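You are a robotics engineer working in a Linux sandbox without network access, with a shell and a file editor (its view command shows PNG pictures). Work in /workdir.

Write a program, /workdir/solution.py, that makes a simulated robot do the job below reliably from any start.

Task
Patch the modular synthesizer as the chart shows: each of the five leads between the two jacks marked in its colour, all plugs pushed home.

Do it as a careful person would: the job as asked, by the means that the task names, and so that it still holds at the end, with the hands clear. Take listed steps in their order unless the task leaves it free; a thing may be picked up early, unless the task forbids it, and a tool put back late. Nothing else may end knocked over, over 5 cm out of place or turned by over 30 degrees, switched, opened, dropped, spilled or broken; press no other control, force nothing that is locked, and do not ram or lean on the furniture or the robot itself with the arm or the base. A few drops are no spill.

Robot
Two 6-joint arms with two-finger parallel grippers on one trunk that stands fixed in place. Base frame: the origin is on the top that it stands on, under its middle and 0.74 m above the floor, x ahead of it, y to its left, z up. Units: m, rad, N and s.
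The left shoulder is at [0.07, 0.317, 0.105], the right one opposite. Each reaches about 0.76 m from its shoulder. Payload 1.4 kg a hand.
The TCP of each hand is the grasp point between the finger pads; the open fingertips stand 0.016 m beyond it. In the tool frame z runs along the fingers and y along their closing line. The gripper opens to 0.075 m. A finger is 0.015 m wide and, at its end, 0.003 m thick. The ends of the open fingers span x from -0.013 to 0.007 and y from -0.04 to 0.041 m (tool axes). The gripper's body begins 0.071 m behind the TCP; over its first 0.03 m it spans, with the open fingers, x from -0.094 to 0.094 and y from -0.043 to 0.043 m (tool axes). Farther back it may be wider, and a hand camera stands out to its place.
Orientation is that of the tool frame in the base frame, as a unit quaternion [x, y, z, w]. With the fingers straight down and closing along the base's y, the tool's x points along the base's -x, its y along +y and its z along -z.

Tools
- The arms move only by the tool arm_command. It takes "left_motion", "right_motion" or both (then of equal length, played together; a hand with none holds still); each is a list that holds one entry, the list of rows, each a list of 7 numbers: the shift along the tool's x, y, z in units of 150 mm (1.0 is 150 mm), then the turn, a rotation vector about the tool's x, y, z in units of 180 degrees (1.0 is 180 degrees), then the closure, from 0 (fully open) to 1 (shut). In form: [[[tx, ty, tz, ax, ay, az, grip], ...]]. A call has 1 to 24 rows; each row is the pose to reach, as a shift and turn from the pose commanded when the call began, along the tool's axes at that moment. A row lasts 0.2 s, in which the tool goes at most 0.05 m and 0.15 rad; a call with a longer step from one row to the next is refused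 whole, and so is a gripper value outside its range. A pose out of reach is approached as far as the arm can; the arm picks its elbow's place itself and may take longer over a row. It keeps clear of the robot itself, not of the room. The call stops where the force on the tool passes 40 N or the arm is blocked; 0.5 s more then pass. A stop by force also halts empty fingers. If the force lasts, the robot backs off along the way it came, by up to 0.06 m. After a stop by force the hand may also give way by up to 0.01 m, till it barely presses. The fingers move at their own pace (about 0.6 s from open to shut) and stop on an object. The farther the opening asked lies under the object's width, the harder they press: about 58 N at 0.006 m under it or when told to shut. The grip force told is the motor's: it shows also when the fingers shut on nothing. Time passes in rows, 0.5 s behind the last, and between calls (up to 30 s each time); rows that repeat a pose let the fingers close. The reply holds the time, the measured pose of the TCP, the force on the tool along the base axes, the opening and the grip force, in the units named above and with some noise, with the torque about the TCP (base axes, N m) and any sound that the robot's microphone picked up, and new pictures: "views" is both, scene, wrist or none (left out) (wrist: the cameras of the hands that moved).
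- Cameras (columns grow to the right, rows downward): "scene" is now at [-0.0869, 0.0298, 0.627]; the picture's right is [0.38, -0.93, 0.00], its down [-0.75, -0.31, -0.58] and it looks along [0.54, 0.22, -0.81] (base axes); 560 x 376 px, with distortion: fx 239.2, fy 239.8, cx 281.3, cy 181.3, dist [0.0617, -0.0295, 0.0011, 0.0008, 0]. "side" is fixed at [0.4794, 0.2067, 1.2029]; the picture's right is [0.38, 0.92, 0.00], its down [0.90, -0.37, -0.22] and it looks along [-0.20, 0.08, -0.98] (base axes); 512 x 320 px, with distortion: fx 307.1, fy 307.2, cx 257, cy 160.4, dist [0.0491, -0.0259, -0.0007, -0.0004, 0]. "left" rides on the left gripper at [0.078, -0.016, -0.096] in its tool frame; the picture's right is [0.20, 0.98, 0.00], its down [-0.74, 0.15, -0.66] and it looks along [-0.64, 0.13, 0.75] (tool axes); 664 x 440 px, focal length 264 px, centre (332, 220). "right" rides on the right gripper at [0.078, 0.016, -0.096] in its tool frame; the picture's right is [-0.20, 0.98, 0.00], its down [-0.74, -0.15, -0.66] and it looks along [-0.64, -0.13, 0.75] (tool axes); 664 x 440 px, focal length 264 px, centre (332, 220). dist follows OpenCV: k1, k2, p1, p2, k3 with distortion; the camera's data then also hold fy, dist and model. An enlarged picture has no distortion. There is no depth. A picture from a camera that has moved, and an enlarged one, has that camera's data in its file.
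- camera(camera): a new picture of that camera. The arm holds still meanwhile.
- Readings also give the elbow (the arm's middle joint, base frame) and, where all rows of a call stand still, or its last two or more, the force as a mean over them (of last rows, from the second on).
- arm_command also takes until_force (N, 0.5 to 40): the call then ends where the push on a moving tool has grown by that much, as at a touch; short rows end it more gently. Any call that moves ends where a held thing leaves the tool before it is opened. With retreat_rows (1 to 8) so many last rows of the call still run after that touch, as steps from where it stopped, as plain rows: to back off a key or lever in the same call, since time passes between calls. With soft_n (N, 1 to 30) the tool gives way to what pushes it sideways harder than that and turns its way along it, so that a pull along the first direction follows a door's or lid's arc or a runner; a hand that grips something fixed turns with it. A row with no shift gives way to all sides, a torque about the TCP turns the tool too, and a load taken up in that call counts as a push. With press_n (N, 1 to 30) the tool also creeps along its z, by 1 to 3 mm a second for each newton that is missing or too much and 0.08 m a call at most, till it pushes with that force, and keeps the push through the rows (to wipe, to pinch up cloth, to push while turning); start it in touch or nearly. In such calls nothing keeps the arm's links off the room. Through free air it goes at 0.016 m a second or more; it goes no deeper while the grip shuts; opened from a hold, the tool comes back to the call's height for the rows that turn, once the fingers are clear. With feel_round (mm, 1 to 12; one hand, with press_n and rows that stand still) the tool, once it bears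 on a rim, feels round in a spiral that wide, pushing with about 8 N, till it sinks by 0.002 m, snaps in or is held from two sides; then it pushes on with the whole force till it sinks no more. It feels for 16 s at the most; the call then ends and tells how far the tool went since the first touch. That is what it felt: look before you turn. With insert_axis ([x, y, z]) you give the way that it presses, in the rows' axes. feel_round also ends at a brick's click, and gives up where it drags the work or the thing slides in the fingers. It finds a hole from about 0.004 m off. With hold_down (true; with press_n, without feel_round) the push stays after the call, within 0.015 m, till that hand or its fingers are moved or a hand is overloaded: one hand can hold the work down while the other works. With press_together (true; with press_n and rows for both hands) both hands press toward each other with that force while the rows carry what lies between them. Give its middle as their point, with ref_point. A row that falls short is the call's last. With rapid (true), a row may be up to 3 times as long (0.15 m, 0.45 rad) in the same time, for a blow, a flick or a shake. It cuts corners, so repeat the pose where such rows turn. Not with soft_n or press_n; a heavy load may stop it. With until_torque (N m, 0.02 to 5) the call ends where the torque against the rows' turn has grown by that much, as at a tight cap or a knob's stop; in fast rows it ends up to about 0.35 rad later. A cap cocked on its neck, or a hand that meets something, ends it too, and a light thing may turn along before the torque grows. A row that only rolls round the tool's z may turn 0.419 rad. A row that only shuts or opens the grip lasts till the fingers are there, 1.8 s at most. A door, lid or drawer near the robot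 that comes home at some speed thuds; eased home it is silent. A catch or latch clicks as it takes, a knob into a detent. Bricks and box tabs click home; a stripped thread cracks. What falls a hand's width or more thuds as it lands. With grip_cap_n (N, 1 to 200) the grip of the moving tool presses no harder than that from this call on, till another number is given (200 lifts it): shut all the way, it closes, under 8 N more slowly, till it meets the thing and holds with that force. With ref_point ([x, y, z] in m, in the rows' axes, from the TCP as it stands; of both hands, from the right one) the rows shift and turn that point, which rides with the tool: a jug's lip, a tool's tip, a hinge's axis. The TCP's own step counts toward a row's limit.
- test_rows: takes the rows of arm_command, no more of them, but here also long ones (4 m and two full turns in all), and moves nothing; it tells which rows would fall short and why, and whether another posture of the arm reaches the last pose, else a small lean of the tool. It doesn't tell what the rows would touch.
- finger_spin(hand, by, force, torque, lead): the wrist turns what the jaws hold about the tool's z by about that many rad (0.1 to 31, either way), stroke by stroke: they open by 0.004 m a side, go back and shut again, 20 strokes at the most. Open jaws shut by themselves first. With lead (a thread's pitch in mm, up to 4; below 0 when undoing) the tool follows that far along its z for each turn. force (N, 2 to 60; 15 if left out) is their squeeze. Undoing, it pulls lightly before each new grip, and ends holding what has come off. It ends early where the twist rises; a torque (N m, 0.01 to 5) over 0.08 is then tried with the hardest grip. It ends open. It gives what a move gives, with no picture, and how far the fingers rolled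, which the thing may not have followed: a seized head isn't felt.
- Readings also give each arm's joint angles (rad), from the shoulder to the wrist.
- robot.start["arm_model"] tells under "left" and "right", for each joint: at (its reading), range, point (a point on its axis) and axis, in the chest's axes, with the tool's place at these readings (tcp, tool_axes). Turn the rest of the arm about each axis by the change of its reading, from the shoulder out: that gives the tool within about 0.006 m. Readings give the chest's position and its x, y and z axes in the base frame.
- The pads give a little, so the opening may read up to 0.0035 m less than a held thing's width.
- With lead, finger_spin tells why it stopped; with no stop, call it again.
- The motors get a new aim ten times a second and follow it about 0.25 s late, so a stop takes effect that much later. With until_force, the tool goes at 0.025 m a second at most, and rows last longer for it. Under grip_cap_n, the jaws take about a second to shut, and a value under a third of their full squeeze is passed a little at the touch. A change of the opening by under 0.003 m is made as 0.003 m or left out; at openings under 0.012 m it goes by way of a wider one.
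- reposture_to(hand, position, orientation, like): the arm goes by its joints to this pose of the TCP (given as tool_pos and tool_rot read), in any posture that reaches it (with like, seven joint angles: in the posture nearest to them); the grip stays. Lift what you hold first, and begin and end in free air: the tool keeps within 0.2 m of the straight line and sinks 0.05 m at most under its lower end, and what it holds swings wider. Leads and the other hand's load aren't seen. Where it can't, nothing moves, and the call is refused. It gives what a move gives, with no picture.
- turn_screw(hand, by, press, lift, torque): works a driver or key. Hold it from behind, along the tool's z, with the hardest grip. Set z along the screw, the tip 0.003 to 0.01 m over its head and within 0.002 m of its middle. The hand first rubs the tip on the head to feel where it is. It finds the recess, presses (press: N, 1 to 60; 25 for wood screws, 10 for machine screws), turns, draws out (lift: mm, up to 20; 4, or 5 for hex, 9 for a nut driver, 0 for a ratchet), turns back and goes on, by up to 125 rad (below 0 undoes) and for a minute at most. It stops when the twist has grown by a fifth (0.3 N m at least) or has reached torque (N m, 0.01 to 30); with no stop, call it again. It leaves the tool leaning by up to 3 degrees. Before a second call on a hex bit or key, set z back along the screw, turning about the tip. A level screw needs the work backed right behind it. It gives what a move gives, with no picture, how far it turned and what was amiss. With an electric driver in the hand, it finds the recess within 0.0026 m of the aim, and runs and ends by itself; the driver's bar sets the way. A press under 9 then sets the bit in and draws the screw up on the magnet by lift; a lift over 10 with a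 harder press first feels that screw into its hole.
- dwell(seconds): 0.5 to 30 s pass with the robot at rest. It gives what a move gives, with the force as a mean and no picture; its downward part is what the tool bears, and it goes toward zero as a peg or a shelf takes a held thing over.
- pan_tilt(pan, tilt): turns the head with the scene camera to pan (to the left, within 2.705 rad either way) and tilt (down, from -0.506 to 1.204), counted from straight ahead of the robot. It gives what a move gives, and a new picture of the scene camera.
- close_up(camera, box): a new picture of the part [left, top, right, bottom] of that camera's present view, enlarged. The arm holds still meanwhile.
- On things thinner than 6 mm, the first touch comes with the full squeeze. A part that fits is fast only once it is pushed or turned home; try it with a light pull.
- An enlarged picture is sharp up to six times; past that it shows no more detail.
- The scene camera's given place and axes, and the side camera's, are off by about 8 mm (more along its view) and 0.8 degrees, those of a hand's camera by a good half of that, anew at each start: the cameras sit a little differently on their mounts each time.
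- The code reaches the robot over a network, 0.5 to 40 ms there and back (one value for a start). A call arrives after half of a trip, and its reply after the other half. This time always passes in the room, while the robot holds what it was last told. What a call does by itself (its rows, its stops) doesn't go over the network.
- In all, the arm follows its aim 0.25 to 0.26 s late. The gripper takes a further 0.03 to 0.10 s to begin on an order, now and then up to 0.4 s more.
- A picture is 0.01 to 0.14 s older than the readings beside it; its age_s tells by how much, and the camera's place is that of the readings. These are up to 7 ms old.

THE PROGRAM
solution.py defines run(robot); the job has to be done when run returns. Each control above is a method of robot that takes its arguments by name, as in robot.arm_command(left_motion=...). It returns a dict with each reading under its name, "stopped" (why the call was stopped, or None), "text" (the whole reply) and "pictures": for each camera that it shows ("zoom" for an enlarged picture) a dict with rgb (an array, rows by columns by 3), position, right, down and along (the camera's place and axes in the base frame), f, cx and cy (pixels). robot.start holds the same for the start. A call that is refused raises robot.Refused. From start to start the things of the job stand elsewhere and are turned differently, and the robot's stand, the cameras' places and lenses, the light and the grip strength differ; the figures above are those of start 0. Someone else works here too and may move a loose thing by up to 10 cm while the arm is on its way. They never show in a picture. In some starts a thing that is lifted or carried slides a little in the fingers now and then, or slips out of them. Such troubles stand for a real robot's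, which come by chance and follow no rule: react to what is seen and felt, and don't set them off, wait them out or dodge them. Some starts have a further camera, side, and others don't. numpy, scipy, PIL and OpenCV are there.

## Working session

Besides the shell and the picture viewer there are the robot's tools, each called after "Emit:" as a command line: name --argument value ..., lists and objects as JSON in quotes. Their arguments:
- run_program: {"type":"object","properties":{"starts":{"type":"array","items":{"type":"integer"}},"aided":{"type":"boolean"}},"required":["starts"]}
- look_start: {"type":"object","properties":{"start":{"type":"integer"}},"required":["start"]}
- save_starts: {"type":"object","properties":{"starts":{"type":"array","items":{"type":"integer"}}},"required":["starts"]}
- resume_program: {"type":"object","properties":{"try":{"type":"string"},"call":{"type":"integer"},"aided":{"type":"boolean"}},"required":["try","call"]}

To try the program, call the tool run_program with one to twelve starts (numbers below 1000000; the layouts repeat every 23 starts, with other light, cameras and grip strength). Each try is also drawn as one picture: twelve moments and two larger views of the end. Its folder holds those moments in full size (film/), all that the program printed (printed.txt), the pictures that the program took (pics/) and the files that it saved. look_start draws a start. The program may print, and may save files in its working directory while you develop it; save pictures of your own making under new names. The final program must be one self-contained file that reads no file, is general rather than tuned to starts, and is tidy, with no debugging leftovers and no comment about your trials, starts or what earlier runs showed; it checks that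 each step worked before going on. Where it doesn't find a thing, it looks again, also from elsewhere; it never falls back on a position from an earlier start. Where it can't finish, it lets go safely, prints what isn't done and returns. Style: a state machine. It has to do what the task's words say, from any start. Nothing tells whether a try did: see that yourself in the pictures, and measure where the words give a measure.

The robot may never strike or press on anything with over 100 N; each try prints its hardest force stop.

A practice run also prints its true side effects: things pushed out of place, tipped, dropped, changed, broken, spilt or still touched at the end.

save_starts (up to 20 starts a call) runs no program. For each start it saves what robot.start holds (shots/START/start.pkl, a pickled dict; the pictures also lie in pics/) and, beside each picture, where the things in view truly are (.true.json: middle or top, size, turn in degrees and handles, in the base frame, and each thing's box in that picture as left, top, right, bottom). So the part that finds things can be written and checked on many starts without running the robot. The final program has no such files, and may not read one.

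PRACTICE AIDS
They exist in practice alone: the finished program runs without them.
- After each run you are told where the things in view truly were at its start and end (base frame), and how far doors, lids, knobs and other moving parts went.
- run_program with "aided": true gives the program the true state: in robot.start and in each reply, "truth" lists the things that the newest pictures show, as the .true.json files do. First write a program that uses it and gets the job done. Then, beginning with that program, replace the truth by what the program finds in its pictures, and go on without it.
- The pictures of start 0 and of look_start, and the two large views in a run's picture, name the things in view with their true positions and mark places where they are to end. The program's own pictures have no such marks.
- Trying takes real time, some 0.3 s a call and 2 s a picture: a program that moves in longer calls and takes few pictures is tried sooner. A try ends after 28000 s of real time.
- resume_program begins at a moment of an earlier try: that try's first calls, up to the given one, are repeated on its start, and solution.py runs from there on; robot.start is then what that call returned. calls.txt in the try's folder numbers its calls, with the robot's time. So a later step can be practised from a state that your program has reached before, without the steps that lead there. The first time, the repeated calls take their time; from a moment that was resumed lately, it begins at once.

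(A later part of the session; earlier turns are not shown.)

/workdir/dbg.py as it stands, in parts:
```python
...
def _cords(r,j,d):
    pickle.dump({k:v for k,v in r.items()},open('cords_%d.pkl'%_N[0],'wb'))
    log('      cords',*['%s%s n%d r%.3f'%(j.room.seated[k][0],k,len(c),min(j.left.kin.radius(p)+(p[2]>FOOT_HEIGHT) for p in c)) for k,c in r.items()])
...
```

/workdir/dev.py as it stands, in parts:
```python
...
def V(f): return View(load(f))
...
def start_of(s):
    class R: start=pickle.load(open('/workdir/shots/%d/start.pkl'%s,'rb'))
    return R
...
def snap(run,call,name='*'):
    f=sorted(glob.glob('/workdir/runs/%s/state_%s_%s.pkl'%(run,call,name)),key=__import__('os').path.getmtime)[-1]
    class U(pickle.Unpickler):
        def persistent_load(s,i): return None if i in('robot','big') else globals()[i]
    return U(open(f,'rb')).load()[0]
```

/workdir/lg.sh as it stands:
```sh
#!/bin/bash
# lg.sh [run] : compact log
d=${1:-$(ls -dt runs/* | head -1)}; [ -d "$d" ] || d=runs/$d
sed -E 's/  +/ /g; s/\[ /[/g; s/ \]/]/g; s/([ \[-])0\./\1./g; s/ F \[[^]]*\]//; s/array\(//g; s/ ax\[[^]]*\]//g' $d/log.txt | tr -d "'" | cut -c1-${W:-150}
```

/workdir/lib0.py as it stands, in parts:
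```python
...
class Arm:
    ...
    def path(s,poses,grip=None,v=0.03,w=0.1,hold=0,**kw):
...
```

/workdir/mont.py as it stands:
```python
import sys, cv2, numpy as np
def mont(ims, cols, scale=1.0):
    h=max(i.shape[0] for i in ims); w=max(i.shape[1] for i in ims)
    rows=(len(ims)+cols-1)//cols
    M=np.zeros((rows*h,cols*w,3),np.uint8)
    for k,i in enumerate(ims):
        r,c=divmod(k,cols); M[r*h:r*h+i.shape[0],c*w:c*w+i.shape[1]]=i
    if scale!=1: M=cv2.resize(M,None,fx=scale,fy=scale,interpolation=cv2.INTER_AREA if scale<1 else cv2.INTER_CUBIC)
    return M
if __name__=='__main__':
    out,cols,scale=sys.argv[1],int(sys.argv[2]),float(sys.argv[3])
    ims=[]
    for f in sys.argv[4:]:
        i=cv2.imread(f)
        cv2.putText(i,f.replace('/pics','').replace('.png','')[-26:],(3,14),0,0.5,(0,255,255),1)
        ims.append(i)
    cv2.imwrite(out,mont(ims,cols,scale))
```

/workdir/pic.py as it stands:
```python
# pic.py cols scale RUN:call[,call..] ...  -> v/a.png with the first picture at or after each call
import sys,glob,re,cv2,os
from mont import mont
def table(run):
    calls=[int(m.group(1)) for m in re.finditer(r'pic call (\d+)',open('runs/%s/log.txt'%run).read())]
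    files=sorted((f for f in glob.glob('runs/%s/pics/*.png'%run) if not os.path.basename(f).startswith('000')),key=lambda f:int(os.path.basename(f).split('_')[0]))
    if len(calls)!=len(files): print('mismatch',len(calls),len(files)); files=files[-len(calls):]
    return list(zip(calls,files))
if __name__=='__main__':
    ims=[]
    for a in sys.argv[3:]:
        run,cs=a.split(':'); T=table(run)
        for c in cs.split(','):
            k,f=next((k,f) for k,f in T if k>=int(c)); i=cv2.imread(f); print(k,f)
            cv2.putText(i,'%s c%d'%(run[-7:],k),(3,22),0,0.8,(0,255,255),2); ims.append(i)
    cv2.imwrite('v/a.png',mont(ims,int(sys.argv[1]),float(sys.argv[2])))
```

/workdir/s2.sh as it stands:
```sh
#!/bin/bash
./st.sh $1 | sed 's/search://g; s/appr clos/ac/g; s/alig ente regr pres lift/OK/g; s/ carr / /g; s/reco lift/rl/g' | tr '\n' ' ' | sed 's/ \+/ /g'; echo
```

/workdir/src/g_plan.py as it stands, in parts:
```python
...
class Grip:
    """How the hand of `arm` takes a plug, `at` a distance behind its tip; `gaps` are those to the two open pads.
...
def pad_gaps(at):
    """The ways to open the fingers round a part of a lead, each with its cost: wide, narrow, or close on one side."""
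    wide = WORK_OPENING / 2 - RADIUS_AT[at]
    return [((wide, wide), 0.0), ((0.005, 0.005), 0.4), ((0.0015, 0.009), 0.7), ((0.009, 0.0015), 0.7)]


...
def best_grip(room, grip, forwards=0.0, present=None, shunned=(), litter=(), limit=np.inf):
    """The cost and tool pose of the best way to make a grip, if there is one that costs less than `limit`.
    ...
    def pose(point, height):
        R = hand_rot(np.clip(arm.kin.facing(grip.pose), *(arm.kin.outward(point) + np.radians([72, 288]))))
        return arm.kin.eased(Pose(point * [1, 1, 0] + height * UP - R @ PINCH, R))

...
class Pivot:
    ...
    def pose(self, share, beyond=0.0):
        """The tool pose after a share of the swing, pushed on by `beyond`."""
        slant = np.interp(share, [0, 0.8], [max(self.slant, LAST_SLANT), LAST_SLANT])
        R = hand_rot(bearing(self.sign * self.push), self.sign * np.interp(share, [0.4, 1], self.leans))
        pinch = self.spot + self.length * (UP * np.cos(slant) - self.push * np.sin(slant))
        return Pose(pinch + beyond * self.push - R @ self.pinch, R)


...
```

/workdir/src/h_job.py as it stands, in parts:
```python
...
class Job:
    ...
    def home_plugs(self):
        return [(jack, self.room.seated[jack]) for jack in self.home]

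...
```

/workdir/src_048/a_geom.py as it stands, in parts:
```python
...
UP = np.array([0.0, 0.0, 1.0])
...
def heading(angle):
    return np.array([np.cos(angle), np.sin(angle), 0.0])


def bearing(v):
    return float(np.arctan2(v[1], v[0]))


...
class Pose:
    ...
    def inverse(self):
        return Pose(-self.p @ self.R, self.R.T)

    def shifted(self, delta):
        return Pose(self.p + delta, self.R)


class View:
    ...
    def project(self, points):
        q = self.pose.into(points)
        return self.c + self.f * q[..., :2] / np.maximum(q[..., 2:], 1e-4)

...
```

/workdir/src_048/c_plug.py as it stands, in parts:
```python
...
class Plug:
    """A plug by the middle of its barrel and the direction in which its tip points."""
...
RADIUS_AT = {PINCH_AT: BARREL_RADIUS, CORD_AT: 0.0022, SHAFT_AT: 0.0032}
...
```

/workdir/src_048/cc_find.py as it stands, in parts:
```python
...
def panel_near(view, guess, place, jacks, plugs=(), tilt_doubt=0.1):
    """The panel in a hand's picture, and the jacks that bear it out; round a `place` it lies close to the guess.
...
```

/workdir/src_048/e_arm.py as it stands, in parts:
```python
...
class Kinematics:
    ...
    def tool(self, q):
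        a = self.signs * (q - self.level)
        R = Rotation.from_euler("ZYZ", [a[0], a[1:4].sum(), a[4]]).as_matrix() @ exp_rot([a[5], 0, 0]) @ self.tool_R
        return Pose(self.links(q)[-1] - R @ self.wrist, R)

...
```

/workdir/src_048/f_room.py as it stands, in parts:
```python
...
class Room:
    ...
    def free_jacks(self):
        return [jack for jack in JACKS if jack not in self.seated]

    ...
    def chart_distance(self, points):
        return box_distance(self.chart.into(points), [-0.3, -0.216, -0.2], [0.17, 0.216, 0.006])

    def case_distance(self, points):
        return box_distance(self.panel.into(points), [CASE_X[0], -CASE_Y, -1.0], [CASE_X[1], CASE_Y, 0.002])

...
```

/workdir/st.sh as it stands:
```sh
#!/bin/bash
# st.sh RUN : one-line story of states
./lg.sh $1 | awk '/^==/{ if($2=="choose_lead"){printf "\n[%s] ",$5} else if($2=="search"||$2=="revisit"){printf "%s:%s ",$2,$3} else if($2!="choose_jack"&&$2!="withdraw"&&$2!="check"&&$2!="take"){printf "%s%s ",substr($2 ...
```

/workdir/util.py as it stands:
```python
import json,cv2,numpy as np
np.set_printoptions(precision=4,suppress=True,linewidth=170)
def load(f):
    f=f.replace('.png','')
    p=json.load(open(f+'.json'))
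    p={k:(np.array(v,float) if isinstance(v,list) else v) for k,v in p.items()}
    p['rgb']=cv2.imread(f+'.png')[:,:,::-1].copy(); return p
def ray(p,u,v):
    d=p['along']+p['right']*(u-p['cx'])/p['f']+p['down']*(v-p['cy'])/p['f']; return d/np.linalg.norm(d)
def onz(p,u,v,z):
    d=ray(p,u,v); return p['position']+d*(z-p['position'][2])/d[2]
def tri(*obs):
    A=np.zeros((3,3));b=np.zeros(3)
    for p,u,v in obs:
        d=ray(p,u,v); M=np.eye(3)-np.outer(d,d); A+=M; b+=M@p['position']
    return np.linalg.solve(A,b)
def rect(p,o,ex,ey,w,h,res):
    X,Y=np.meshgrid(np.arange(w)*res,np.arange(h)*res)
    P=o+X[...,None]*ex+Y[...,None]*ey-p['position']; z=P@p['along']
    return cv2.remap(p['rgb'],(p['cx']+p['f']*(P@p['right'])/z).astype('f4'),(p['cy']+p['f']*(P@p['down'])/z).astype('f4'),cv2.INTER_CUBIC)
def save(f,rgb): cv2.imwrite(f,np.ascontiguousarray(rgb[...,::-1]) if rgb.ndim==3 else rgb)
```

```bash
cd /workdir; ./s2.sh 051_start99; ./lg.sh 051_start99 | grep "^== \(fetch\|haul\)\|^ haul\|^ loose \[r\| grip (" | cut -c1-190; ./lg.sh 051_start99 | awk '/^== haul/{f=1} /^== lift/{f=0} f' | grep -v "route\|pic call" | cut -c1-130 | head -70
```

```text
fetc haul lift [1360] red appr red appr red appr red fetc haul lift [1568] red fetc haul lift [1677] red fetc haul lift [1793] red fetc haul 
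== fetch red call 1293 t1314
 haul ([.304, .226, .13]), [.99, -.04, -.11]), [14., 14.]), [.14, . , -.99]), -178, 12, [.204, .267, .147]), -178)
== haul red call 1331 t1349
 loose [red [.335 .3481 .0085] dir76 pitch104 s1.00]
 loose [red [.3308 .3491 .0086] dir74 pitch119 s0.98]
 grip (left, True, .051, [2.0, 9.0], red [.3308 .3491 .0086] dir74 pitch119 s0.98, [.62, -.13, -.77]), -75)
 loose [red [.3299 .3472 .0096] dir-100 pitch-130 s0.53]
 loose [red [.3278 .3453 .007] dir74 pitch96 s1.00]
 grip (left, True, .051, [2.0, 9.0], red [.3278 .3453 .007] dir74 pitch96 s1.00, [.52, -.11, -.85]), -101)
 loose [red [.3305 .3427 .0075] dir73 pitch113 s0.98]
 grip (left, True, .051, [2.0, 9.0], red [.3305 .3427 .0075] dir73 pitch113 s0.98, [.59, -.22, -.77]), -83)
 loose [red [.3291 .3468 .0103] dir-99 pitch-135 s0.60]
 loose [red [.3338 .3446 .0074] dir78 pitch99 s1.00]
 loose [red [.331 .3455 .0085] dir73 pitch116 s1.00, red [.4035 .3933 .0257] dir-8 pitch121 s0.61]
 loose [red [.3375 .363 .0063] dir87 pitch88 s0.66]
 loose [red [.3322 .3482 .008] dir73 pitch112 s0.97]
== fetch red call 1505 t1525
 haul ([.314, .215, .081]), [-.3 , .69, -.66]), [14., 14.]), [.26, -.59, -.77]), 113, 28, [.184, .393, .16]), 113)
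== haul red call 1546 t1567
 loose [red [.3371 .3477 .0062] dir75 pitch93 s1.00]
 loose [red [.3334 .3474 .0062] dir75 pitch89 s0.99]
== fetch red call 1614 t1646
 haul ([.33 , .181, .095]), [.18, -.75, -.63]), [14., 14.]), [.15, -.13, -.98]), -85, 23, [.2 , .332, .147]), -85)
== haul red call 1659 t1690
 loose [red [.3369 .3498 .0067] dir75 pitch94 s1.00]
 loose [red [.336 .3527 .0049] dir-103 pitch-89 s0.99]
== fetch red call 1729 t1771
 haul ([.328, .18 , .087]), [.17, -.67, -.72]), [14., 14.]), [.07, -.27, -.96]), -75, 24, [.2 , .334, .147]), -75)
== haul red call 1774 t1815
 loose [red [.3363 .3501 .0064] dir75 pitch94 s1.00]
 loose [red [.334 .3503 .007] dir-95 pitch-149 s0.91]
== fetch red call 1843 t1898
 haul ([.329, .18 , .084]), [.15, -.73, -.67]), [14., 14.]), [.14, .01, -.99]), -86, 22, [.202, .334, .147]), -86)
== haul red call 1888 t1943
== haul red call 1331 t1349
 l T t1366.5 p [.296 .205 .231] z [.29 -.06 -.95] f-133 err [.6 .8 .1] o .0333 .0
 l T t1367.4 p [.294 .208 .223] z [.27 -.04 -.96] f-144 err [.7 -.5 .1] o .0333 .0
 l T t1368.4 p [.293 .214 .215] z [.24 -.03 -.97] f-155 err [1.3 .3 -.1] o .0333 .0
 l T t1369.3 p [.292 .22 .208] z [.21 -.02 -.98] f-166 err [.5 .6 .2] o .0333 .0
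 l T t1370.3 p [.292 .226 .202] z [.19 -.01 -.98] f-177 err [.2 .2 .5] o .0333 .2
 panel [.1988 .15 .066] [. . 4.] 0
 l t1372.4 p [.298 .223 .159] z [.14 . -.99] f-178 err [.2 -1.9 .9] o .0333 .0
 l t1373.1 p [.297 .226 .158] z [.13 .01 -.99] f-178 err [-.4 -1.9 .5] o .0333 .0
 l t1374.3 p [.301 .226 .138] z [.14 .01 -.99] f-178 err [.5 -1. 1.8] o .0333 .1
 l t1375.6 p [.301 .227 .137] z [.14 .01 -.99] f-178 err [.5 -.7 1.2] o .0019 53.9
 l t1376.8 p [.301 .227 .137] z [.14 .01 -.99] f-178 err [.4 -.8 1.1] o .0041 7.4
 l T t1377.5 p [.299 .226 .144] z [.13 . -.99] f-178 err [-.5 -1. -1.6] o .0041 6.8
 l T t1378.3 p [.299 .226 .147] z [.09 .01 -1.] f-178 err [-1.3 -1.2 -.5] o .0041 7.6
 l T t1379.0 p [.299 .227 .148] z [.04 .01 -1.] f-178 err [-2. -.2 -.9] o .0041 7.1
 l T t1379.7 p [.299 .225 .151] z [-.01 -. -1.] f-178 err [-2.8 -1.6 .] o .0041 7.1
 l T t1380.4 p [.288 .232 .156] z [.01 . -1.] f-178 err [2.6 -1.7 -.5] o .0041 7.3
 l T t1381.1 p [.275 .239 .16] z [.01 -. -1.] f-178 err [5.9 -1.3 -1.1] o .0041 6.8
 l T t1381.8 p [.264 .243 .164] z [.03 -.01 -1.] f-178 err [6.1 -1.9 -1.] o .0041 7.3
 l T t1382.5 p [.252 .248 .167] z [.05 -.01 -1.] f-178 err [5. -1.1 -.6] o .0041 7.0
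 l T t1383.2 p [.242 .251 .169] z [.06 -.01 -1.] f-178 err [5.6 -2.4 -1.3] o .0041 7.6
 l T t1384.0 p [.23 .255 .162] z [.05 -. -1.] f-177 err [4.3 -2.9 -1.1] o .0041 7.4
 l T t1384.7 p [.219 .26 .153] z [.03 -. -1.] f-178 err [4.4 -2.1 -1.8] o .0041 7.3
 l T t1385.4 p [.209 .264 .145] z [.02 . -1.] f-177 err [5.7 -2.6 -1.8] o .0041 7.5
 l t1386.3 p [.208 .264 .145] z [.01 . -1.] f-177 err [4.1 -2.3 -1.5] o .0241 .1
== haul red call 1546 t1567
 l T t1580.8 p [.262 .2 .262] z [.35 -.32 -.88] f-156 err [.6 .1 -1.2] o .0329 .1
 l T t1584.6 p [.287 .254 .265] z [.4 -.54 -.74] f117 err [-.4 -.9 -.9] o .0329 .0
 l T t1586.3 p [.302 .26 .219] z [.36 -.57 -.74] f107 err [-.8 .3 -1.4] o .0329 .0
 l T t1587.0 p [.304 .26 .202] z [.34 -.58 -.74] f108 err [.1 .2 -1.3] o .0329 .0
 l T t1587.7 p [.303 .26 .187] z [.32 -.58 -.75] f109 err [-.3 -.4 .4] o .0329 .1
 l T t1588.4 p [.3 .26 .17] z [.3 -.58 -.76] f111 err [-.9 .5 .3] o .0329 .0
 l T t1589.1 p [.3 .26 .153] z [.28 -.59 -.76] f112 err [1.1 .3 .5] o .0329 .2
 l T t1589.8 p [.296 .26 .135] z [.26 -.59 -.77] f113 err [1.2 1.3 .4] o .0329 .1
 panel [.192 .1512 .0691] [-2.1 .2 3.1] 3
 l t1592.4 p [.309 .23 .104] z [.28 -.61 -.74] f115 err [4.5 1. 2.2] o .0329 .0
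 l t1593.1 p [.306 .23 .101] z [.27 -.61 -.75] f116 err [4.8 .1 1.5] o .0329 .1
 l t1594.2 p [.31 .216 .086] z [.27 -.61 -.75] f117 err [2.3 -.1 2.6] o .0329 .2
 l t1595.5 p [.309 .216 .084] z [.27 -.61 -.75] f117 err [1.6 -.2 1.] o .0 41.4
 l t1596.4 p [.311 .216 .085] z [.27 -.61 -.74] f117 err [3.2 -.2 1.4] o .0241 .0
== haul red call 1659 t1690
 l T t1702.8 p [.322 .186 .21] z [.16 -.12 -.98] f-85 err [2.2 -2. .1] o .0329 .0
 l T t1703.5 p [.323 .186 .198] z [.15 -.12 -.98] f-85 err [2.6 -1.5 -1.] o .0329 .1
 l T t1704.2 p [.323 .188 .187] z [.15 -.12 -.98] f-85 err [2.9 .3 -.8] o .0329 .0
 l T t1704.9 p [.323 .188 .176] z [.15 -.12 -.98] f-85 err [2.6 .7 -.3] o .0329 .1
 l T t1705.6 p [.322 .188 .166] z [.15 -.12 -.98] f-85 err [3. .6 .2] o .0329 .0
 panel [.1949 .1514 .0666] [-.1 -.2 3.4] 3
 l t1707.8 p [.329 .18 .127] z [.16 -.13 -.98] f-83 err [1.7 1.3 2.6] o .0329 .1
 l t1708.5 p [.33 .178 .123] z [.16 -.12 -.98] f-83 err [1.4 -.3 1.5] o .0329 .0
 l t1709.6 p [.333 .175 .102] z [.16 -.12 -.98] f-83 err [1. -.3 1.5] o .0329 .1
 l t1711.2 p [.333 .176 .101] z [.16 -.12 -.98] f-83 err [1.2 -. .6] o .0 41.6
 l t1712.1 p [.334 .175 .101] z [.16 -.12 -.98] f-83 err [2. -.7 .8] o .0241 .1
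== haul red call 1774 t1815
 l T t1829.5 p [.318 .195 .224] z [.19 -.2 -.96] f-82 err [.1 -.2 1.8] o .0329 .1
 l T t1830.4 p [.324 .196 .211] z [.13 -.26 -.96] f-76 err [.5 -1.1 1.4] o .0329 .1
 l T t1831.1 p [.324 .196 .193] z [.11 -.26 -.96] f-76 err [-.2 -.8 1.] o .0329 .0
 l T t1831.8 p [.324 .197 .174] z [.09 -.27 -.96] f-75 err [-.6 -.3 .1] o .0329 .1
 l T t1832.5 p [.326 .197 .156] z [.08 -.27 -.96] f-75 err [2.1 -.1 -.6] o .0329 .1
 panel [.1942 .1526 .0663] [-. -.1 3.3] 3
 l t1834.8 p [.33 .183 .117] z [.08 -.27 -.96] f-73 err [1.7 -1. 1.4] o .0329 .0
 l t1835.5 p [.33 .184 .115] z [.08 -.27 -.96] f-72 err [1.9 -1. 1.4] o .0329 .1
 l t1836.7 p [.333 .178 .095] z [.08 -.27 -.96] f-72 err [2.8 -.5 2.3] o .0329 .0
 l t1838.0 p [.333 .178 .094] z [.08 -.26 -.96] f-72 err [3.1 -1. 1.5] o .0 41.8
 l t1838.9 p [.333 .178 .093] z [.08 -.26 -.96] f-72 err [2.9 -.7 -.1] o .0241 .1
== haul red call 1888 t1943
 l T t1957.0 p [.318 .187 .228] z [.3 -.05 -.95] f-89 err [3.6 1.8 -2.3] o .0329 .0
 l T t1957.7 p [.323 .177 .209] z [.24 -.03 -.97] f-86 err [3.5 .2 -.7] o .0329 .0
 l T t1958.4 p [.322 .177 .192] z [.21 -.01 -.98] f-86 err [1.7 .7 .4] o .0329 .1
 l T t1959.2 p [.324 .177 .174] z [.17 -. -.99] f-86 err [3.3 .1 .4] o .0329 .0
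 l T t1959.9 p [.324 .176 .156] z [.14 .01 -.99] f-86 err [4.4 -.5 1.3] o .0329 .1
```

View /workdir/runs/051_start99/film.png

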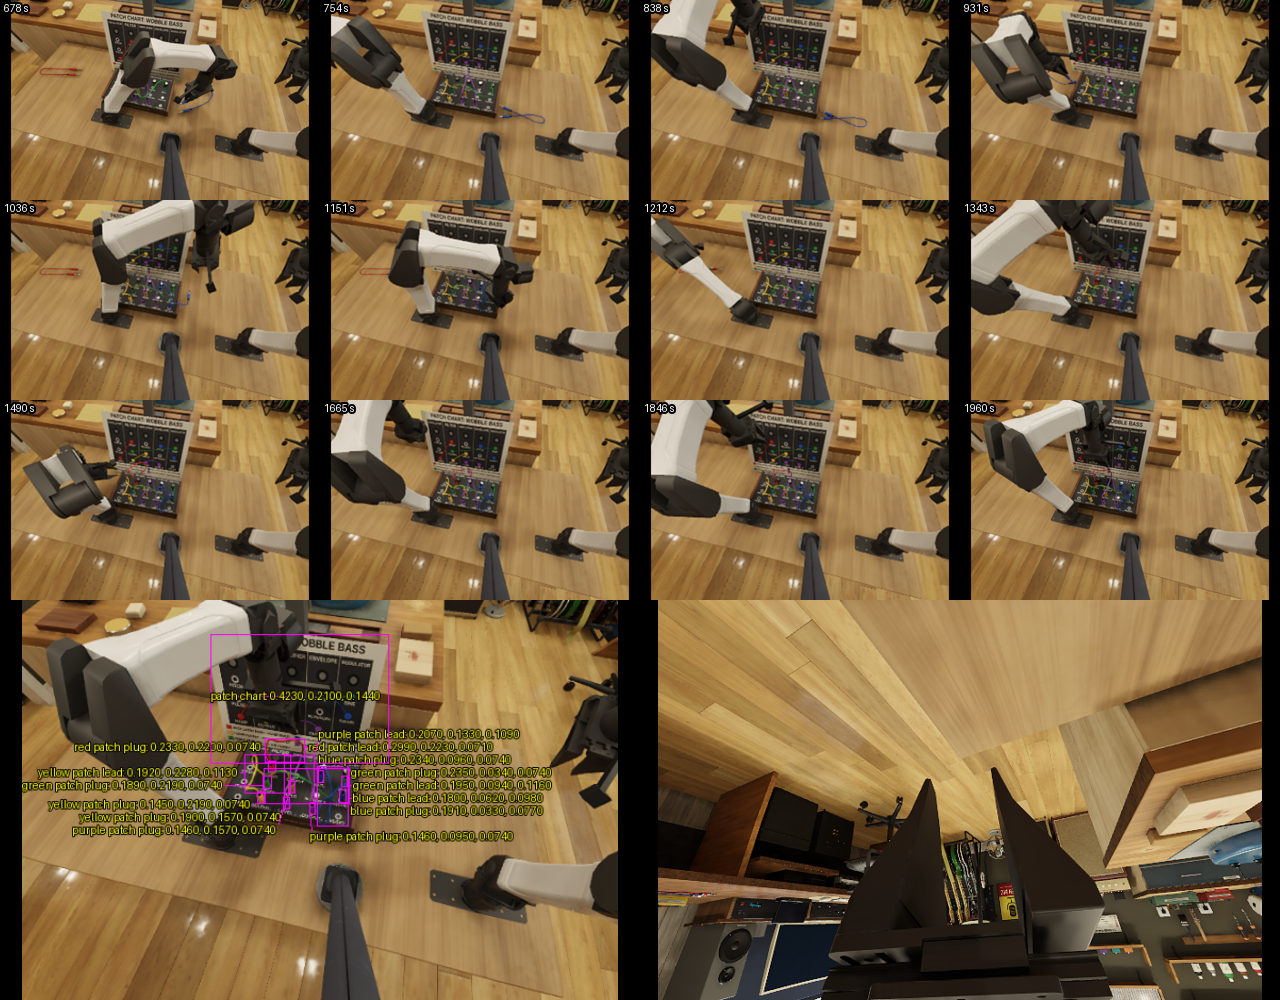

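```bash
cd /workdir; ./lg.sh 051_start99 | grep "pic call" | awk '{print $3}' | tr '\n' ' '; python3 pic.py 2 1.0 051_start99:1336,1360,1553,1664,1779,1790
```

```text
1296 1298 1300 1302 1316 1322 1327 1331 1337 1356 1360 1371 1391 1401 1416 1417 1425 1435 1450 1467 1468 1486 1492 1496 1505 1509 1511 1513 1515 1529 1535 1541 1546 1555 1561 1568 1579 1599 1609 1614 1623 1625 1627 1629 1644 1650 1655 1659 1665 1671 1677 1684 1704 1714 1729 1738 1740 1742 1744 1759 1765 1770 1774 1780 1786 1793 1798 1818 1828 1843 1852 1854 1856 1858 1873 1879 1884 1888 1894 mismatch 79 80
1337 runs/051_start99/pics/1405_left.png
1360 runs/051_start99/pics/1428_zoom.png
1555 runs/051_start99/pics/1626_left.png
1665 runs/051_start99/pics/1737_left.png
1780 runs/051_start99/pics/1853_left.png
1793 runs/051_start99/pics/1866_zoom.png
```

View /workdir/v/a.png

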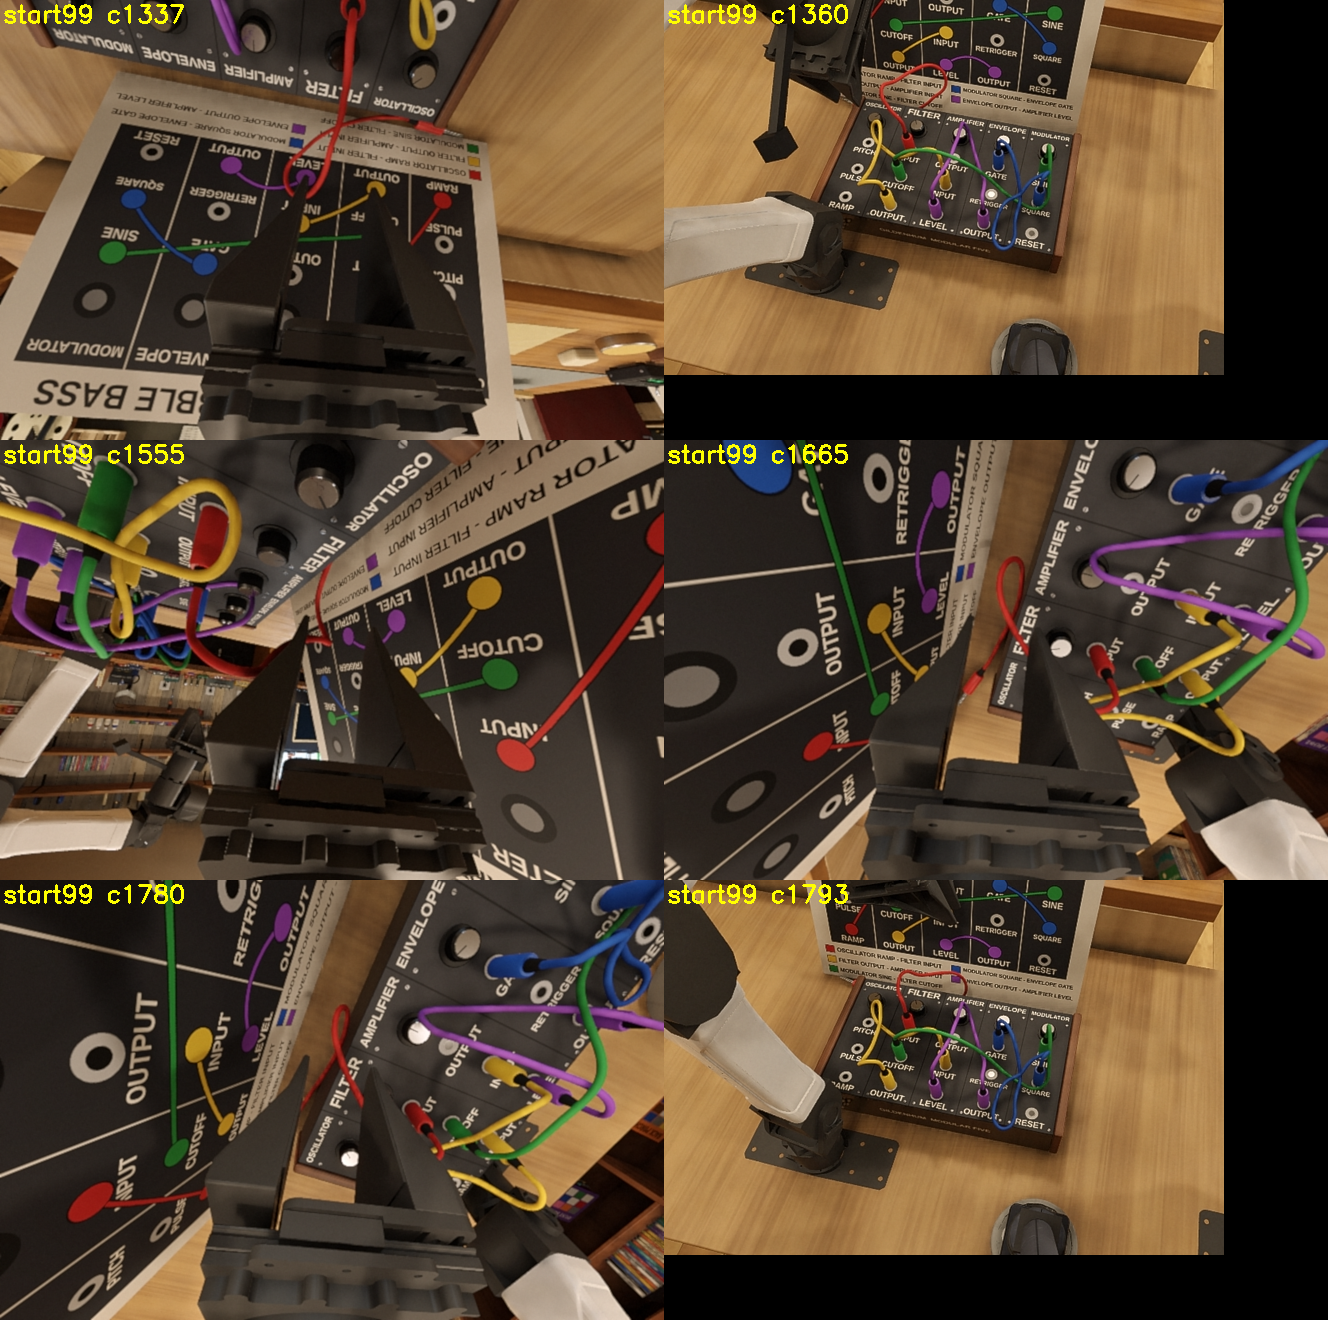

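```bash
cd /workdir; cat src/d_chart.py; cat > t66.py <<'E'
from dev import *
job=snap('051_start99',1360,'search'); room=job.room; arm=job.left
print(room.panel.p, np.degrees(bearing(room.panel.R[:,0])), room.chart.p, room.chart.R.round(2))
plug=Plug('red',np.array([.3349,.3467,.0066]),heading(np.radians(75)),1.0)
print('chart d',room.chart_distance(plug.middle[None]),'case d',room.case_distance(plug.middle[None]))
for z in (0,0.03,0.06,0.1,0.15,0.2): print(z,room.chart_distance((plug.middle+UP*z)[None]))
for at in RADIUS_AT:
  for gaps,_ in pad_gaps(at):
    for ti in (True,False):
        g=Grip(arm,plug,at,gaps,ti); e,p=best_grip(room,g)
        print(at,np.round(gaps,4),ti,'%.2f'%e,p and (p.R[:,2].round(2),int(np.degrees(bearing(p.R[:,0])))))
E
python3 t66.py; grep -o "patch chart.*" shots/99/pics/*.true.json | head -3; ls shots | head -30; python3 -c "
import json,glob
for f in glob.glob('/workdir/shots/*/pics/*scene*.true.json')[:3]:
    for t in json.load(open(f)) if isinstance(json.load(open(f)),list) else json.load(open(f)).get('things',[]):
        if 'chart' in t['name'] or 'synth' in t['name']: print(t)
"
```

```text
# ------------------------------------------------------------------ the chart

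MARK_PLACES = JACK_PLACES * [0.049 / ROW_PITCH, 0.0745 / COLUMN_PITCH, 0]
CHART_LEAN = np.radians(20)


def chart_frame(panel, ahead=0.0, left=0.0, up=0.0, turn=0.0):
    """A chart standing behind the synthesizer: origin at its middle mark, x up its face, y to the left."""
    R = exp_rot(UP * (bearing(panel.R[:, 0]) + turn)) @ exp_rot([0, CHART_LEAN - np.pi / 2, 0])
    return Pose(panel.out([0.186 + ahead, left, 0.068 + up]), R)


def read_chart(view, panel):
    """The chart's frame and, for each colour, the two jacks marked in it; None if that is not clear."""
    nominal, step = chart_frame(panel), 0.001
    xs, ys = np.arange(-0.12, 0.12, step), np.arange(-0.34, 0.34, step)
    light = np.log(view.rgb.max(axis=2).astype(np.float32) + 12.0)
    response = ring_response(view, light, nominal, xs, ys, size=1.2)
    wide = ndimage.gaussian_filter(ndimage.maximum_filter(response, 5), 1.5)

    def fit(x, image):
        spots = view.on_plane(view.project(chart_frame(panel, *x).out(MARK_PLACES)), nominal)
        return ndimage.map_coordinates(image, ((spots[:, :2] - [xs[0], ys[0]]) / step).T, order=1)

    smooth = ndimage.gaussian_filter(response, 1.0)
    guesses = [(ahead, left, 0.0, turn) for ahead in np.arange(-0.03, 0.05, 0.006)
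               for left in np.arange(-0.12, 0.12, 0.004) for turn in np.arange(-0.15, 0.16, 0.05)]
    x = max(guesses, key=lambda x: fit(x, wide).sum())
    for image in (wide, smooth):
        simplex = x + np.r_[np.zeros((1, 4)), np.diag([0.003, 0.003, 0.003, 0.03])]
        x = minimize(lambda x: -fit(x, image).sum(), x, method="Nelder-Mead", options={"initial_simplex": simplex}).x
    chart = chart_frame(panel, *x)
    patch = grid(*[np.linspace(-0.004, 0.004, 5)] * 2).reshape(-1, 3)
    pixels = view.project(chart.out(MARK_PLACES[:, None] + patch))
    marked = {colour: [jack for jack, share in zip(JACKS, view.sample(member, pixels).mean(axis=1)) if share > 0.5]
              for colour, member in colour_maps(view).items()}
    if np.sum(fit(x, smooth) > 0.15) < 14 or any(len(jacks) != 2 for jacks in marked.values()):
        return None
    return chart, marked
[0.1893 0.1599 0.066 ] 1.1068379317868664 [0.3936 0.2061 0.1334] [[ 0.34 -0.01 -0.94]
 [ 0.    1.   -0.01]
 [ 0.94  0.    0.34]]
chart d [0.004] case d [0.0312]
0 [0.004]
0.03 [0.0142]
0.06 [0.0245]
0.1 [0.0382]
0.15 [0.0553]
0.2 [0.0724]
0.051 [0.0095 0.0095] True inf None
0.051 [0.0095 0.0095] False inf None
0.051 [0.005 0.005] True inf None
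0.051 [0.005 0.005] False inf None
0.051 [0.0015 0.009 ] True inf None
0.051 [0.0015 0.009 ] False inf None
0.051 [0.009  0.0015] True inf None
0.051 [0.009  0.0015] False inf None
0.088 [0.0143 0.0143] True inf None
0.088 [0.0143 0.0143] False inf None
0.088 [0.005 0.005] True inf None
0.088 [0.005 0.005] False inf None
0.088 [0.0015 0.009 ] True inf None
0.088 [0.0015 0.009 ] False inf None
0.088 [0.009  0.0015] True inf None
0.088 [0.009  0.0015] False inf None
0.016 [0.0133 0.0133] True inf None
0.016 [0.0133 0.0133] False inf None
0.016 [0.005 0.005] True inf None
0.016 [0.005 0.005] False inf None
0.016 [0.0015 0.009 ] True inf None
0.016 [0.0015 0.009 ] False inf None
0.016 [0.009  0.0015] True inf None
0.016 [0.009  0.0015] False inf None
0
1
10
11
12
13
14
15
16
17
18
19
2
20
21
22
23
24
25
26
27
28
29
3
30
31
32
33
34
35
{'name': 'modular synthesizer', 'centre': [0.249, 0.208, 0.04], 'size': [0.334, 0.19, 0.08], 'yaw': -88.0, 'tilt': 0, 'foot_top_z': [0.0, 0.08], 'box': [173, 164, 302, 245]}
{'name': 'modular synthesizer', 'centre': [0.242, 0.269, 0.04], 'size': [0.334, 0.19, 0.08], 'yaw': -90.0, 'tilt': 0, 'foot_top_z': [0.0, 0.08], 'box': [160, 105, 295, 200]}
{'name': 'modular synthesizer', 'centre': [0.23, 0.317, 0.04], 'size': [0.334, 0.19, 0.08], 'yaw': -92.0, 'tilt': 0, 'foot_top_z': [0.0, 0.08], 'box': [169, 149, 290, 247]}grep: shots/99/pics/*.true.json: No such file or directory
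```

```bash
cd /workdir; cat dev.py; cat src/a_geom.py | sed -n 1,131p; ls runs/051_start99/pics | sed -n 1,90p | grep png | tr '\n' ' '; ls runs/051_start99/*.pkl | tr '\n' ' '
```

```text
import glob,json,time,pickle,sys
for _f in sorted(glob.glob('/workdir/src/*.py')): exec(compile(open(_f).read(),_f,'exec'))
from util import load,save
from mont import mont
def V(f): return View(load(f))
def true_panel(c,yaw):
    R=exp_rot(UP*np.radians(yaw+90)); return Pose(np.array([c[0],c[1],PANEL_Z])+R@[-0.028,0,0],R)
def draw(v,plugs,im=None):
    im=v.rgb.copy() if im is None else im
    for p in plugs:
        fr=p.frame(v.pose.p)
        for o in (BARREL,SHAFT,BOOT):
            h=silhouette(v,fr,o,10)[3]
            cv2.polylines(im,[np.round(h*8).astype(np.int32)],True,(0,255,255),1,cv2.LINE_AA,3)
        u=v.project(p.middle); cv2.putText(im,'%.2f'%p.score,(int(u[0])+12,int(u[1])),0,0.4,(255,255,255),1)
    return im
def truth(s):
    T={}
    for f in sorted(glob.glob('/workdir/shots/%d/pics/*.true.json'%s)):
        d=json.load(open(f))
        for t in (d if isinstance(d,list) else d.get('things',d)): T[(t['name'],tuple(t['centre']))]=t
    return list(T.values())
def start_of(s):
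    class R: start=pickle.load(open('/workdir/shots/%d/start.pkl'%s,'rb'))
    return R
def panel_of(s):
    t=[t for k in range(s%23,40,23) for t in truth(k) if 'synth' in t['name']]; return true_panel(t[0]['centre'],t[0]['yaw']) if t else None
def ps(p): return None if p is None else '%s %s tilt%d dir%d pitch%.1f s%.2f'%(p.colour,p.middle.round(4),np.degrees(np.arccos(-p.axis[2])),np.degrees(bearing(p.axis)),np.degrees(pitch_in_hand(p)),p.score)
def room_of(s,panel=None):
    R=start_of(s); room=Room([Arm(R,'left'),Arm(R,'right')]); room.panel=panel or panel_of(s); room.chart=chart_frame(room.panel); return room
np.set_printoptions(precision=4,suppress=True,linewidth=200)
def snap(run,call,name='*'):
    f=sorted(glob.glob('/workdir/runs/%s/state_%s_%s.pkl'%(run,call,name)),key=__import__('os').path.getmtime)[-1]
    class U(pickle.Unpickler):
        def persistent_load(s,i): return None if i in('robot','big') else globals()[i]
    return U(open(f,'rb')).load()[0]
from collections import Counter
from contextlib import suppress
from copy import copy
from functools import partial
from itertools import islice, product, takewhile

import cv2
import numpy as np
from scipy import ndimage
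from scipy.optimize import least_squares, minimize
from scipy.spatial.transform import Rotation

UP = np.array([0.0, 0.0, 1.0])


# ------------------------------------------------------------------ geometry

def cheapest(options):
    return min(options, key=lambda option: option[0])


def unit(v):
    v = np.asarray(v, float)
    return v / np.maximum(np.linalg.norm(v, axis=-1, keepdims=True), 1e-12)


def exp_rot(v):
    return Rotation.from_rotvec(v).as_matrix()


def log_rot(R):
    return Rotation.from_matrix(R).as_rotvec()


def heading(angle):
    return np.array([np.cos(angle), np.sin(angle), 0.0])


def bearing(v):
    return float(np.arctan2(v[1], v[0]))


def wrap(angle):
    return (angle + np.pi) % (2 * np.pi) - np.pi


def hand_rot(facing, lean=0.0):
    """Tool pointing down, its camera side towards `facing`, the fingers leant that way by `lean`."""
    h = heading(facing)
    z = h * np.sin(lean) - UP * np.cos(lean)
    x = h * np.cos(lean) + UP * np.sin(lean)
    return np.column_stack([x, np.cross(z, x), z])


def turn_between(a, b):
    return np.arccos(np.clip((np.sum(a * b, axis=(-2, -1)) - 1) / 2, -1, 1))


def least_rot(a, b):
    """The smallest rotation that takes the direction a to b."""
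    return exp_rot(unit(np.cross(a, b)) * np.arccos(np.clip(a @ b, -1, 1)))


def box_distance(points, low, high):
    gap = np.maximum(low - points, points - high)
    return np.linalg.norm(np.maximum(gap, 0), axis=-1) + np.minimum(gap.max(axis=-1), 0)


def rod_distance(points, a, b):
    share = np.clip((points - a) @ (b - a) / max((b - a) @ (b - a), 1e-12), 0, 1)
    return np.linalg.norm(points - a - share[..., None] * (b - a), axis=-1)


class Pose:
    """A rigid frame: origin p and axes in the columns of R."""

    def __init__(self, p, R):
        self.p, self.R = np.array(p, float), np.array(R, float)

    def out(self, local):
        return np.asarray(local, float) @ self.R.T + self.p

    def into(self, points):
        return (np.asarray(points, float) - self.p) @ self.R

    def __mul__(self, other):
        return Pose(self.out(other.p), self.R @ other.R)

    def inverse(self):
        return Pose(-self.p @ self.R, self.R.T)

    def shifted(self, delta):
        return Pose(self.p + delta, self.R)


class View:
    """An undistorted picture with its pinhole camera."""

    def __init__(self, picture):
        self.rgb = np.ascontiguousarray(picture["rgb"])
        axes = np.column_stack([picture["right"], picture["down"], picture["along"]])
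        self.pose = Pose(picture["position"], Rotation.from_matrix(axes).as_matrix())
        self.f = float(picture["f"])
        self.c = np.array([picture["cx"], picture["cy"]], float) - 0.5
        self.size = np.array(self.rgb.shape[1::-1])

    def project(self, points):
        q = self.pose.into(points)
        return self.c + self.f * q[..., :2] / np.maximum(q[..., 2:], 1e-4)

    def rays(self, pixels):
        xy = (np.asarray(pixels, float) - self.c) / self.f
        return np.concatenate([xy, np.ones_like(xy[..., :1])], -1) @ self.pose.R.T

    def on_plane(self, pixels, frame, height=0.0):
        """Where the pixels' rays come to a height over the frame's xy plane, in that frame."""
        o, d = frame.into(self.pose.p), self.rays(pixels) @ frame.R
        return o + d * (height - o[2]) / d[..., 2:]

    def inside(self, pixels, margin=0):
        return np.all((pixels >= margin) & (pixels <= self.size - 1 - margin), axis=-1)

    def sample(self, image, pixels):
        """The image's values at an array (rows, columns, 2) of pixels."""
        return cv2.remap(image, np.clip(pixels, -1e4, 1e4).astype(np.float32), None, cv2.INTER_LINEAR,
                         borderMode=cv2.BORDER_REPLICATE)


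def grid(xs, ys):
    x, y = np.meshgrid(xs, ys, indexing="ij")
    return np.stack([x, y, np.zeros_like(x)], -1)
1360_zoom.png 1363_left.png 1365_left.png 1367_left.png 1369_left.png 1383_left.png 1389_left.png 1395_left.png 1399_left.png 1405_left.png 1424_zoom.png 1428_zoom.png 1439_zoom.png 1460_zoom.png 1470_zoom.png 1485_zoom.png 1486_left.png 1494_zoom.png 1504_zoom.png 1519_zoom.png 1536_zoom.png 1537_left.png 1556_zoom.png 1562_zoom.png 1566_zoom.png 1575_zoom.png 1579_left.png 1581_left.png 1583_left.png 1585_left.png 1599_left.png 1605_left.png 1611_left.png 1616_left.png 1626_left.png 1632_zoom.png 1639_zoom.png 1650_zoom.png 1670_zoom.png 1680_zoom.png 1685_zoom.png 1694_left.png 1696_left.png 1698_left.png 1701_left.png runs/051_start99/cords_1331.pkl runs/051_start99/cords_1546.pkl runs/051_start99/cords_1659.pkl runs/051_start99/cords_1774.pkl runs/051_start99/cords_1888.pkl runs/051_start99/state_1293_fetch.pkl runs/051_start99/state_1331_haul.pkl runs/051_start99/state_1356_lift_clear.pkl runs/051_start99/state_1360_choose_lead.pkl runs/051_start99/state_1360_search.pkl runs/051_start99/state_1401_approach.pkl runs/051_start99/state_1417_search.pkl runs/051_start99/state_1425_approach.pkl runs/051_start99/state_1435_search.pkl runs/051_start99/state_1450_approach.pkl runs/051_start99/state_1468_search.pkl runs/051_start99/state_1505_fetch.pkl runs/051_start99/state_1546_haul.pkl runs/051_start99/state_1561_lift_clear.pkl runs/051_start99/state_1568_choose_lead.pkl runs/051_start99/state_1568_search.pkl runs/051_start99/state_1614_fetch.pkl runs/051_start99/state_1659_haul.pkl runs/051_start99/state_1671_lift_clear.pkl runs/051_start99/state_1677_choose_lead.pkl runs/051_start99/state_1677_search.pkl runs/051_start99/state_1729_fetch.pkl runs/051_start99/state_1774_haul.pkl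 runs/051_start99/state_1786_lift_clear.pkl runs/051_start99/state_1793_choose_lead.pkl runs/051_start99/state_1793_search.pkl runs/051_start99/state_1843_fetch.pkl runs/051_start99/state_1888_haul.pkl 
```

```bash
cd /workdir; cat > t67.py <<'E'
from dev import *
import re,os
run='051_start99'; d='runs/%s/'%run
files=sorted(glob.glob(d+'pics/*_left.png'),key=lambda f:int(os.path.basename(f).split('_')[0]))
nums=[int(os.path.basename(f).split('_')[0]) for f in files]; print(nums)
def view_of(f,job):
    v=V(f); arm=job.left
    return v
ims=[]
call,hover=int(sys.argv[1]),int(sys.argv[2])
job=snap(run,call,'haul'); room=job.room; arm=job.left
cord=pickle.load(open(d+'cords_%d.pkl'%call,'rb'))[(1,0)]
k=nums.index(hover)
nominal=None
for f in files[k-8:k+1]:
    v=V(f)
    # nominal mount -> calibrated mount
    R=start_of(7).start
    off=arm.mount.p-np.array([0.078,-0.016,-0.096]); tool=v.pose.R@arm.mount.R.T
    v.pose=v.pose.shifted(tool@off)
    panel,seen=panel_near(v,room.panel,room.panel.p if f!=files[k] else v.pose.p,room.free_jacks(),job.home_plugs())
    print(f,len(seen),panel.p)
    if seen: v.pose=room.panel*panel.inverse()*v.pose
    im=v.rgb.copy()
    for u in v.project(cord): cv2.circle(im,(int(u[0]),int(u[1])),2,(0,255,255),-1)
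    u=v.project(job.grip.point); cv2.circle(im,(int(u[0]),int(u[1])),7,(255,255,255),1)
    ims.append(im[...,::-1].copy())
cv2.imwrite('v/a.png',mont(ims,3,0.9))
E
python3 t67.py 1659 1737
```

```text
[1363, 1365, 1367, 1369, 1383, 1389, 1395, 1399, 1405, 1486, 1537, 1579, 1581, 1583, 1585, 1599, 1605, 1611, 1616, 1626, 1694, 1696, 1698, 1701, 1716, 1722, 1727, 1731, 1737, 1811, 1813, 1815, 1817, 1832, 1838, 1843, 1847, 1853, 1926, 1928, 1930, 1932, 1947, 1953, 1958, 1963, 1969]
runs/051_start99/pics/1694_left.png 4 [0.2011 0.1654 0.0658]
runs/051_start99/pics/1696_left.png 5 [0.2041 0.1614 0.0644]
runs/051_start99/pics/1698_left.png 5 [0.2015 0.1586 0.0687]
runs/051_start99/pics/1701_left.png 5 [0.2017 0.1544 0.0669]
runs/051_start99/pics/1716_left.png 4 [0.1864 0.1501 0.0692]
runs/051_start99/pics/1722_left.png 6 [0.1884 0.1481 0.0678]
runs/051_start99/pics/1727_left.png 4 [0.1933 0.1504 0.0704]
runs/051_start99/pics/1731_left.png 5 [0.1958 0.1492 0.0679]
runs/051_start99/pics/1737_left.png 3 [0.1949 0.1505 0.0666]
```

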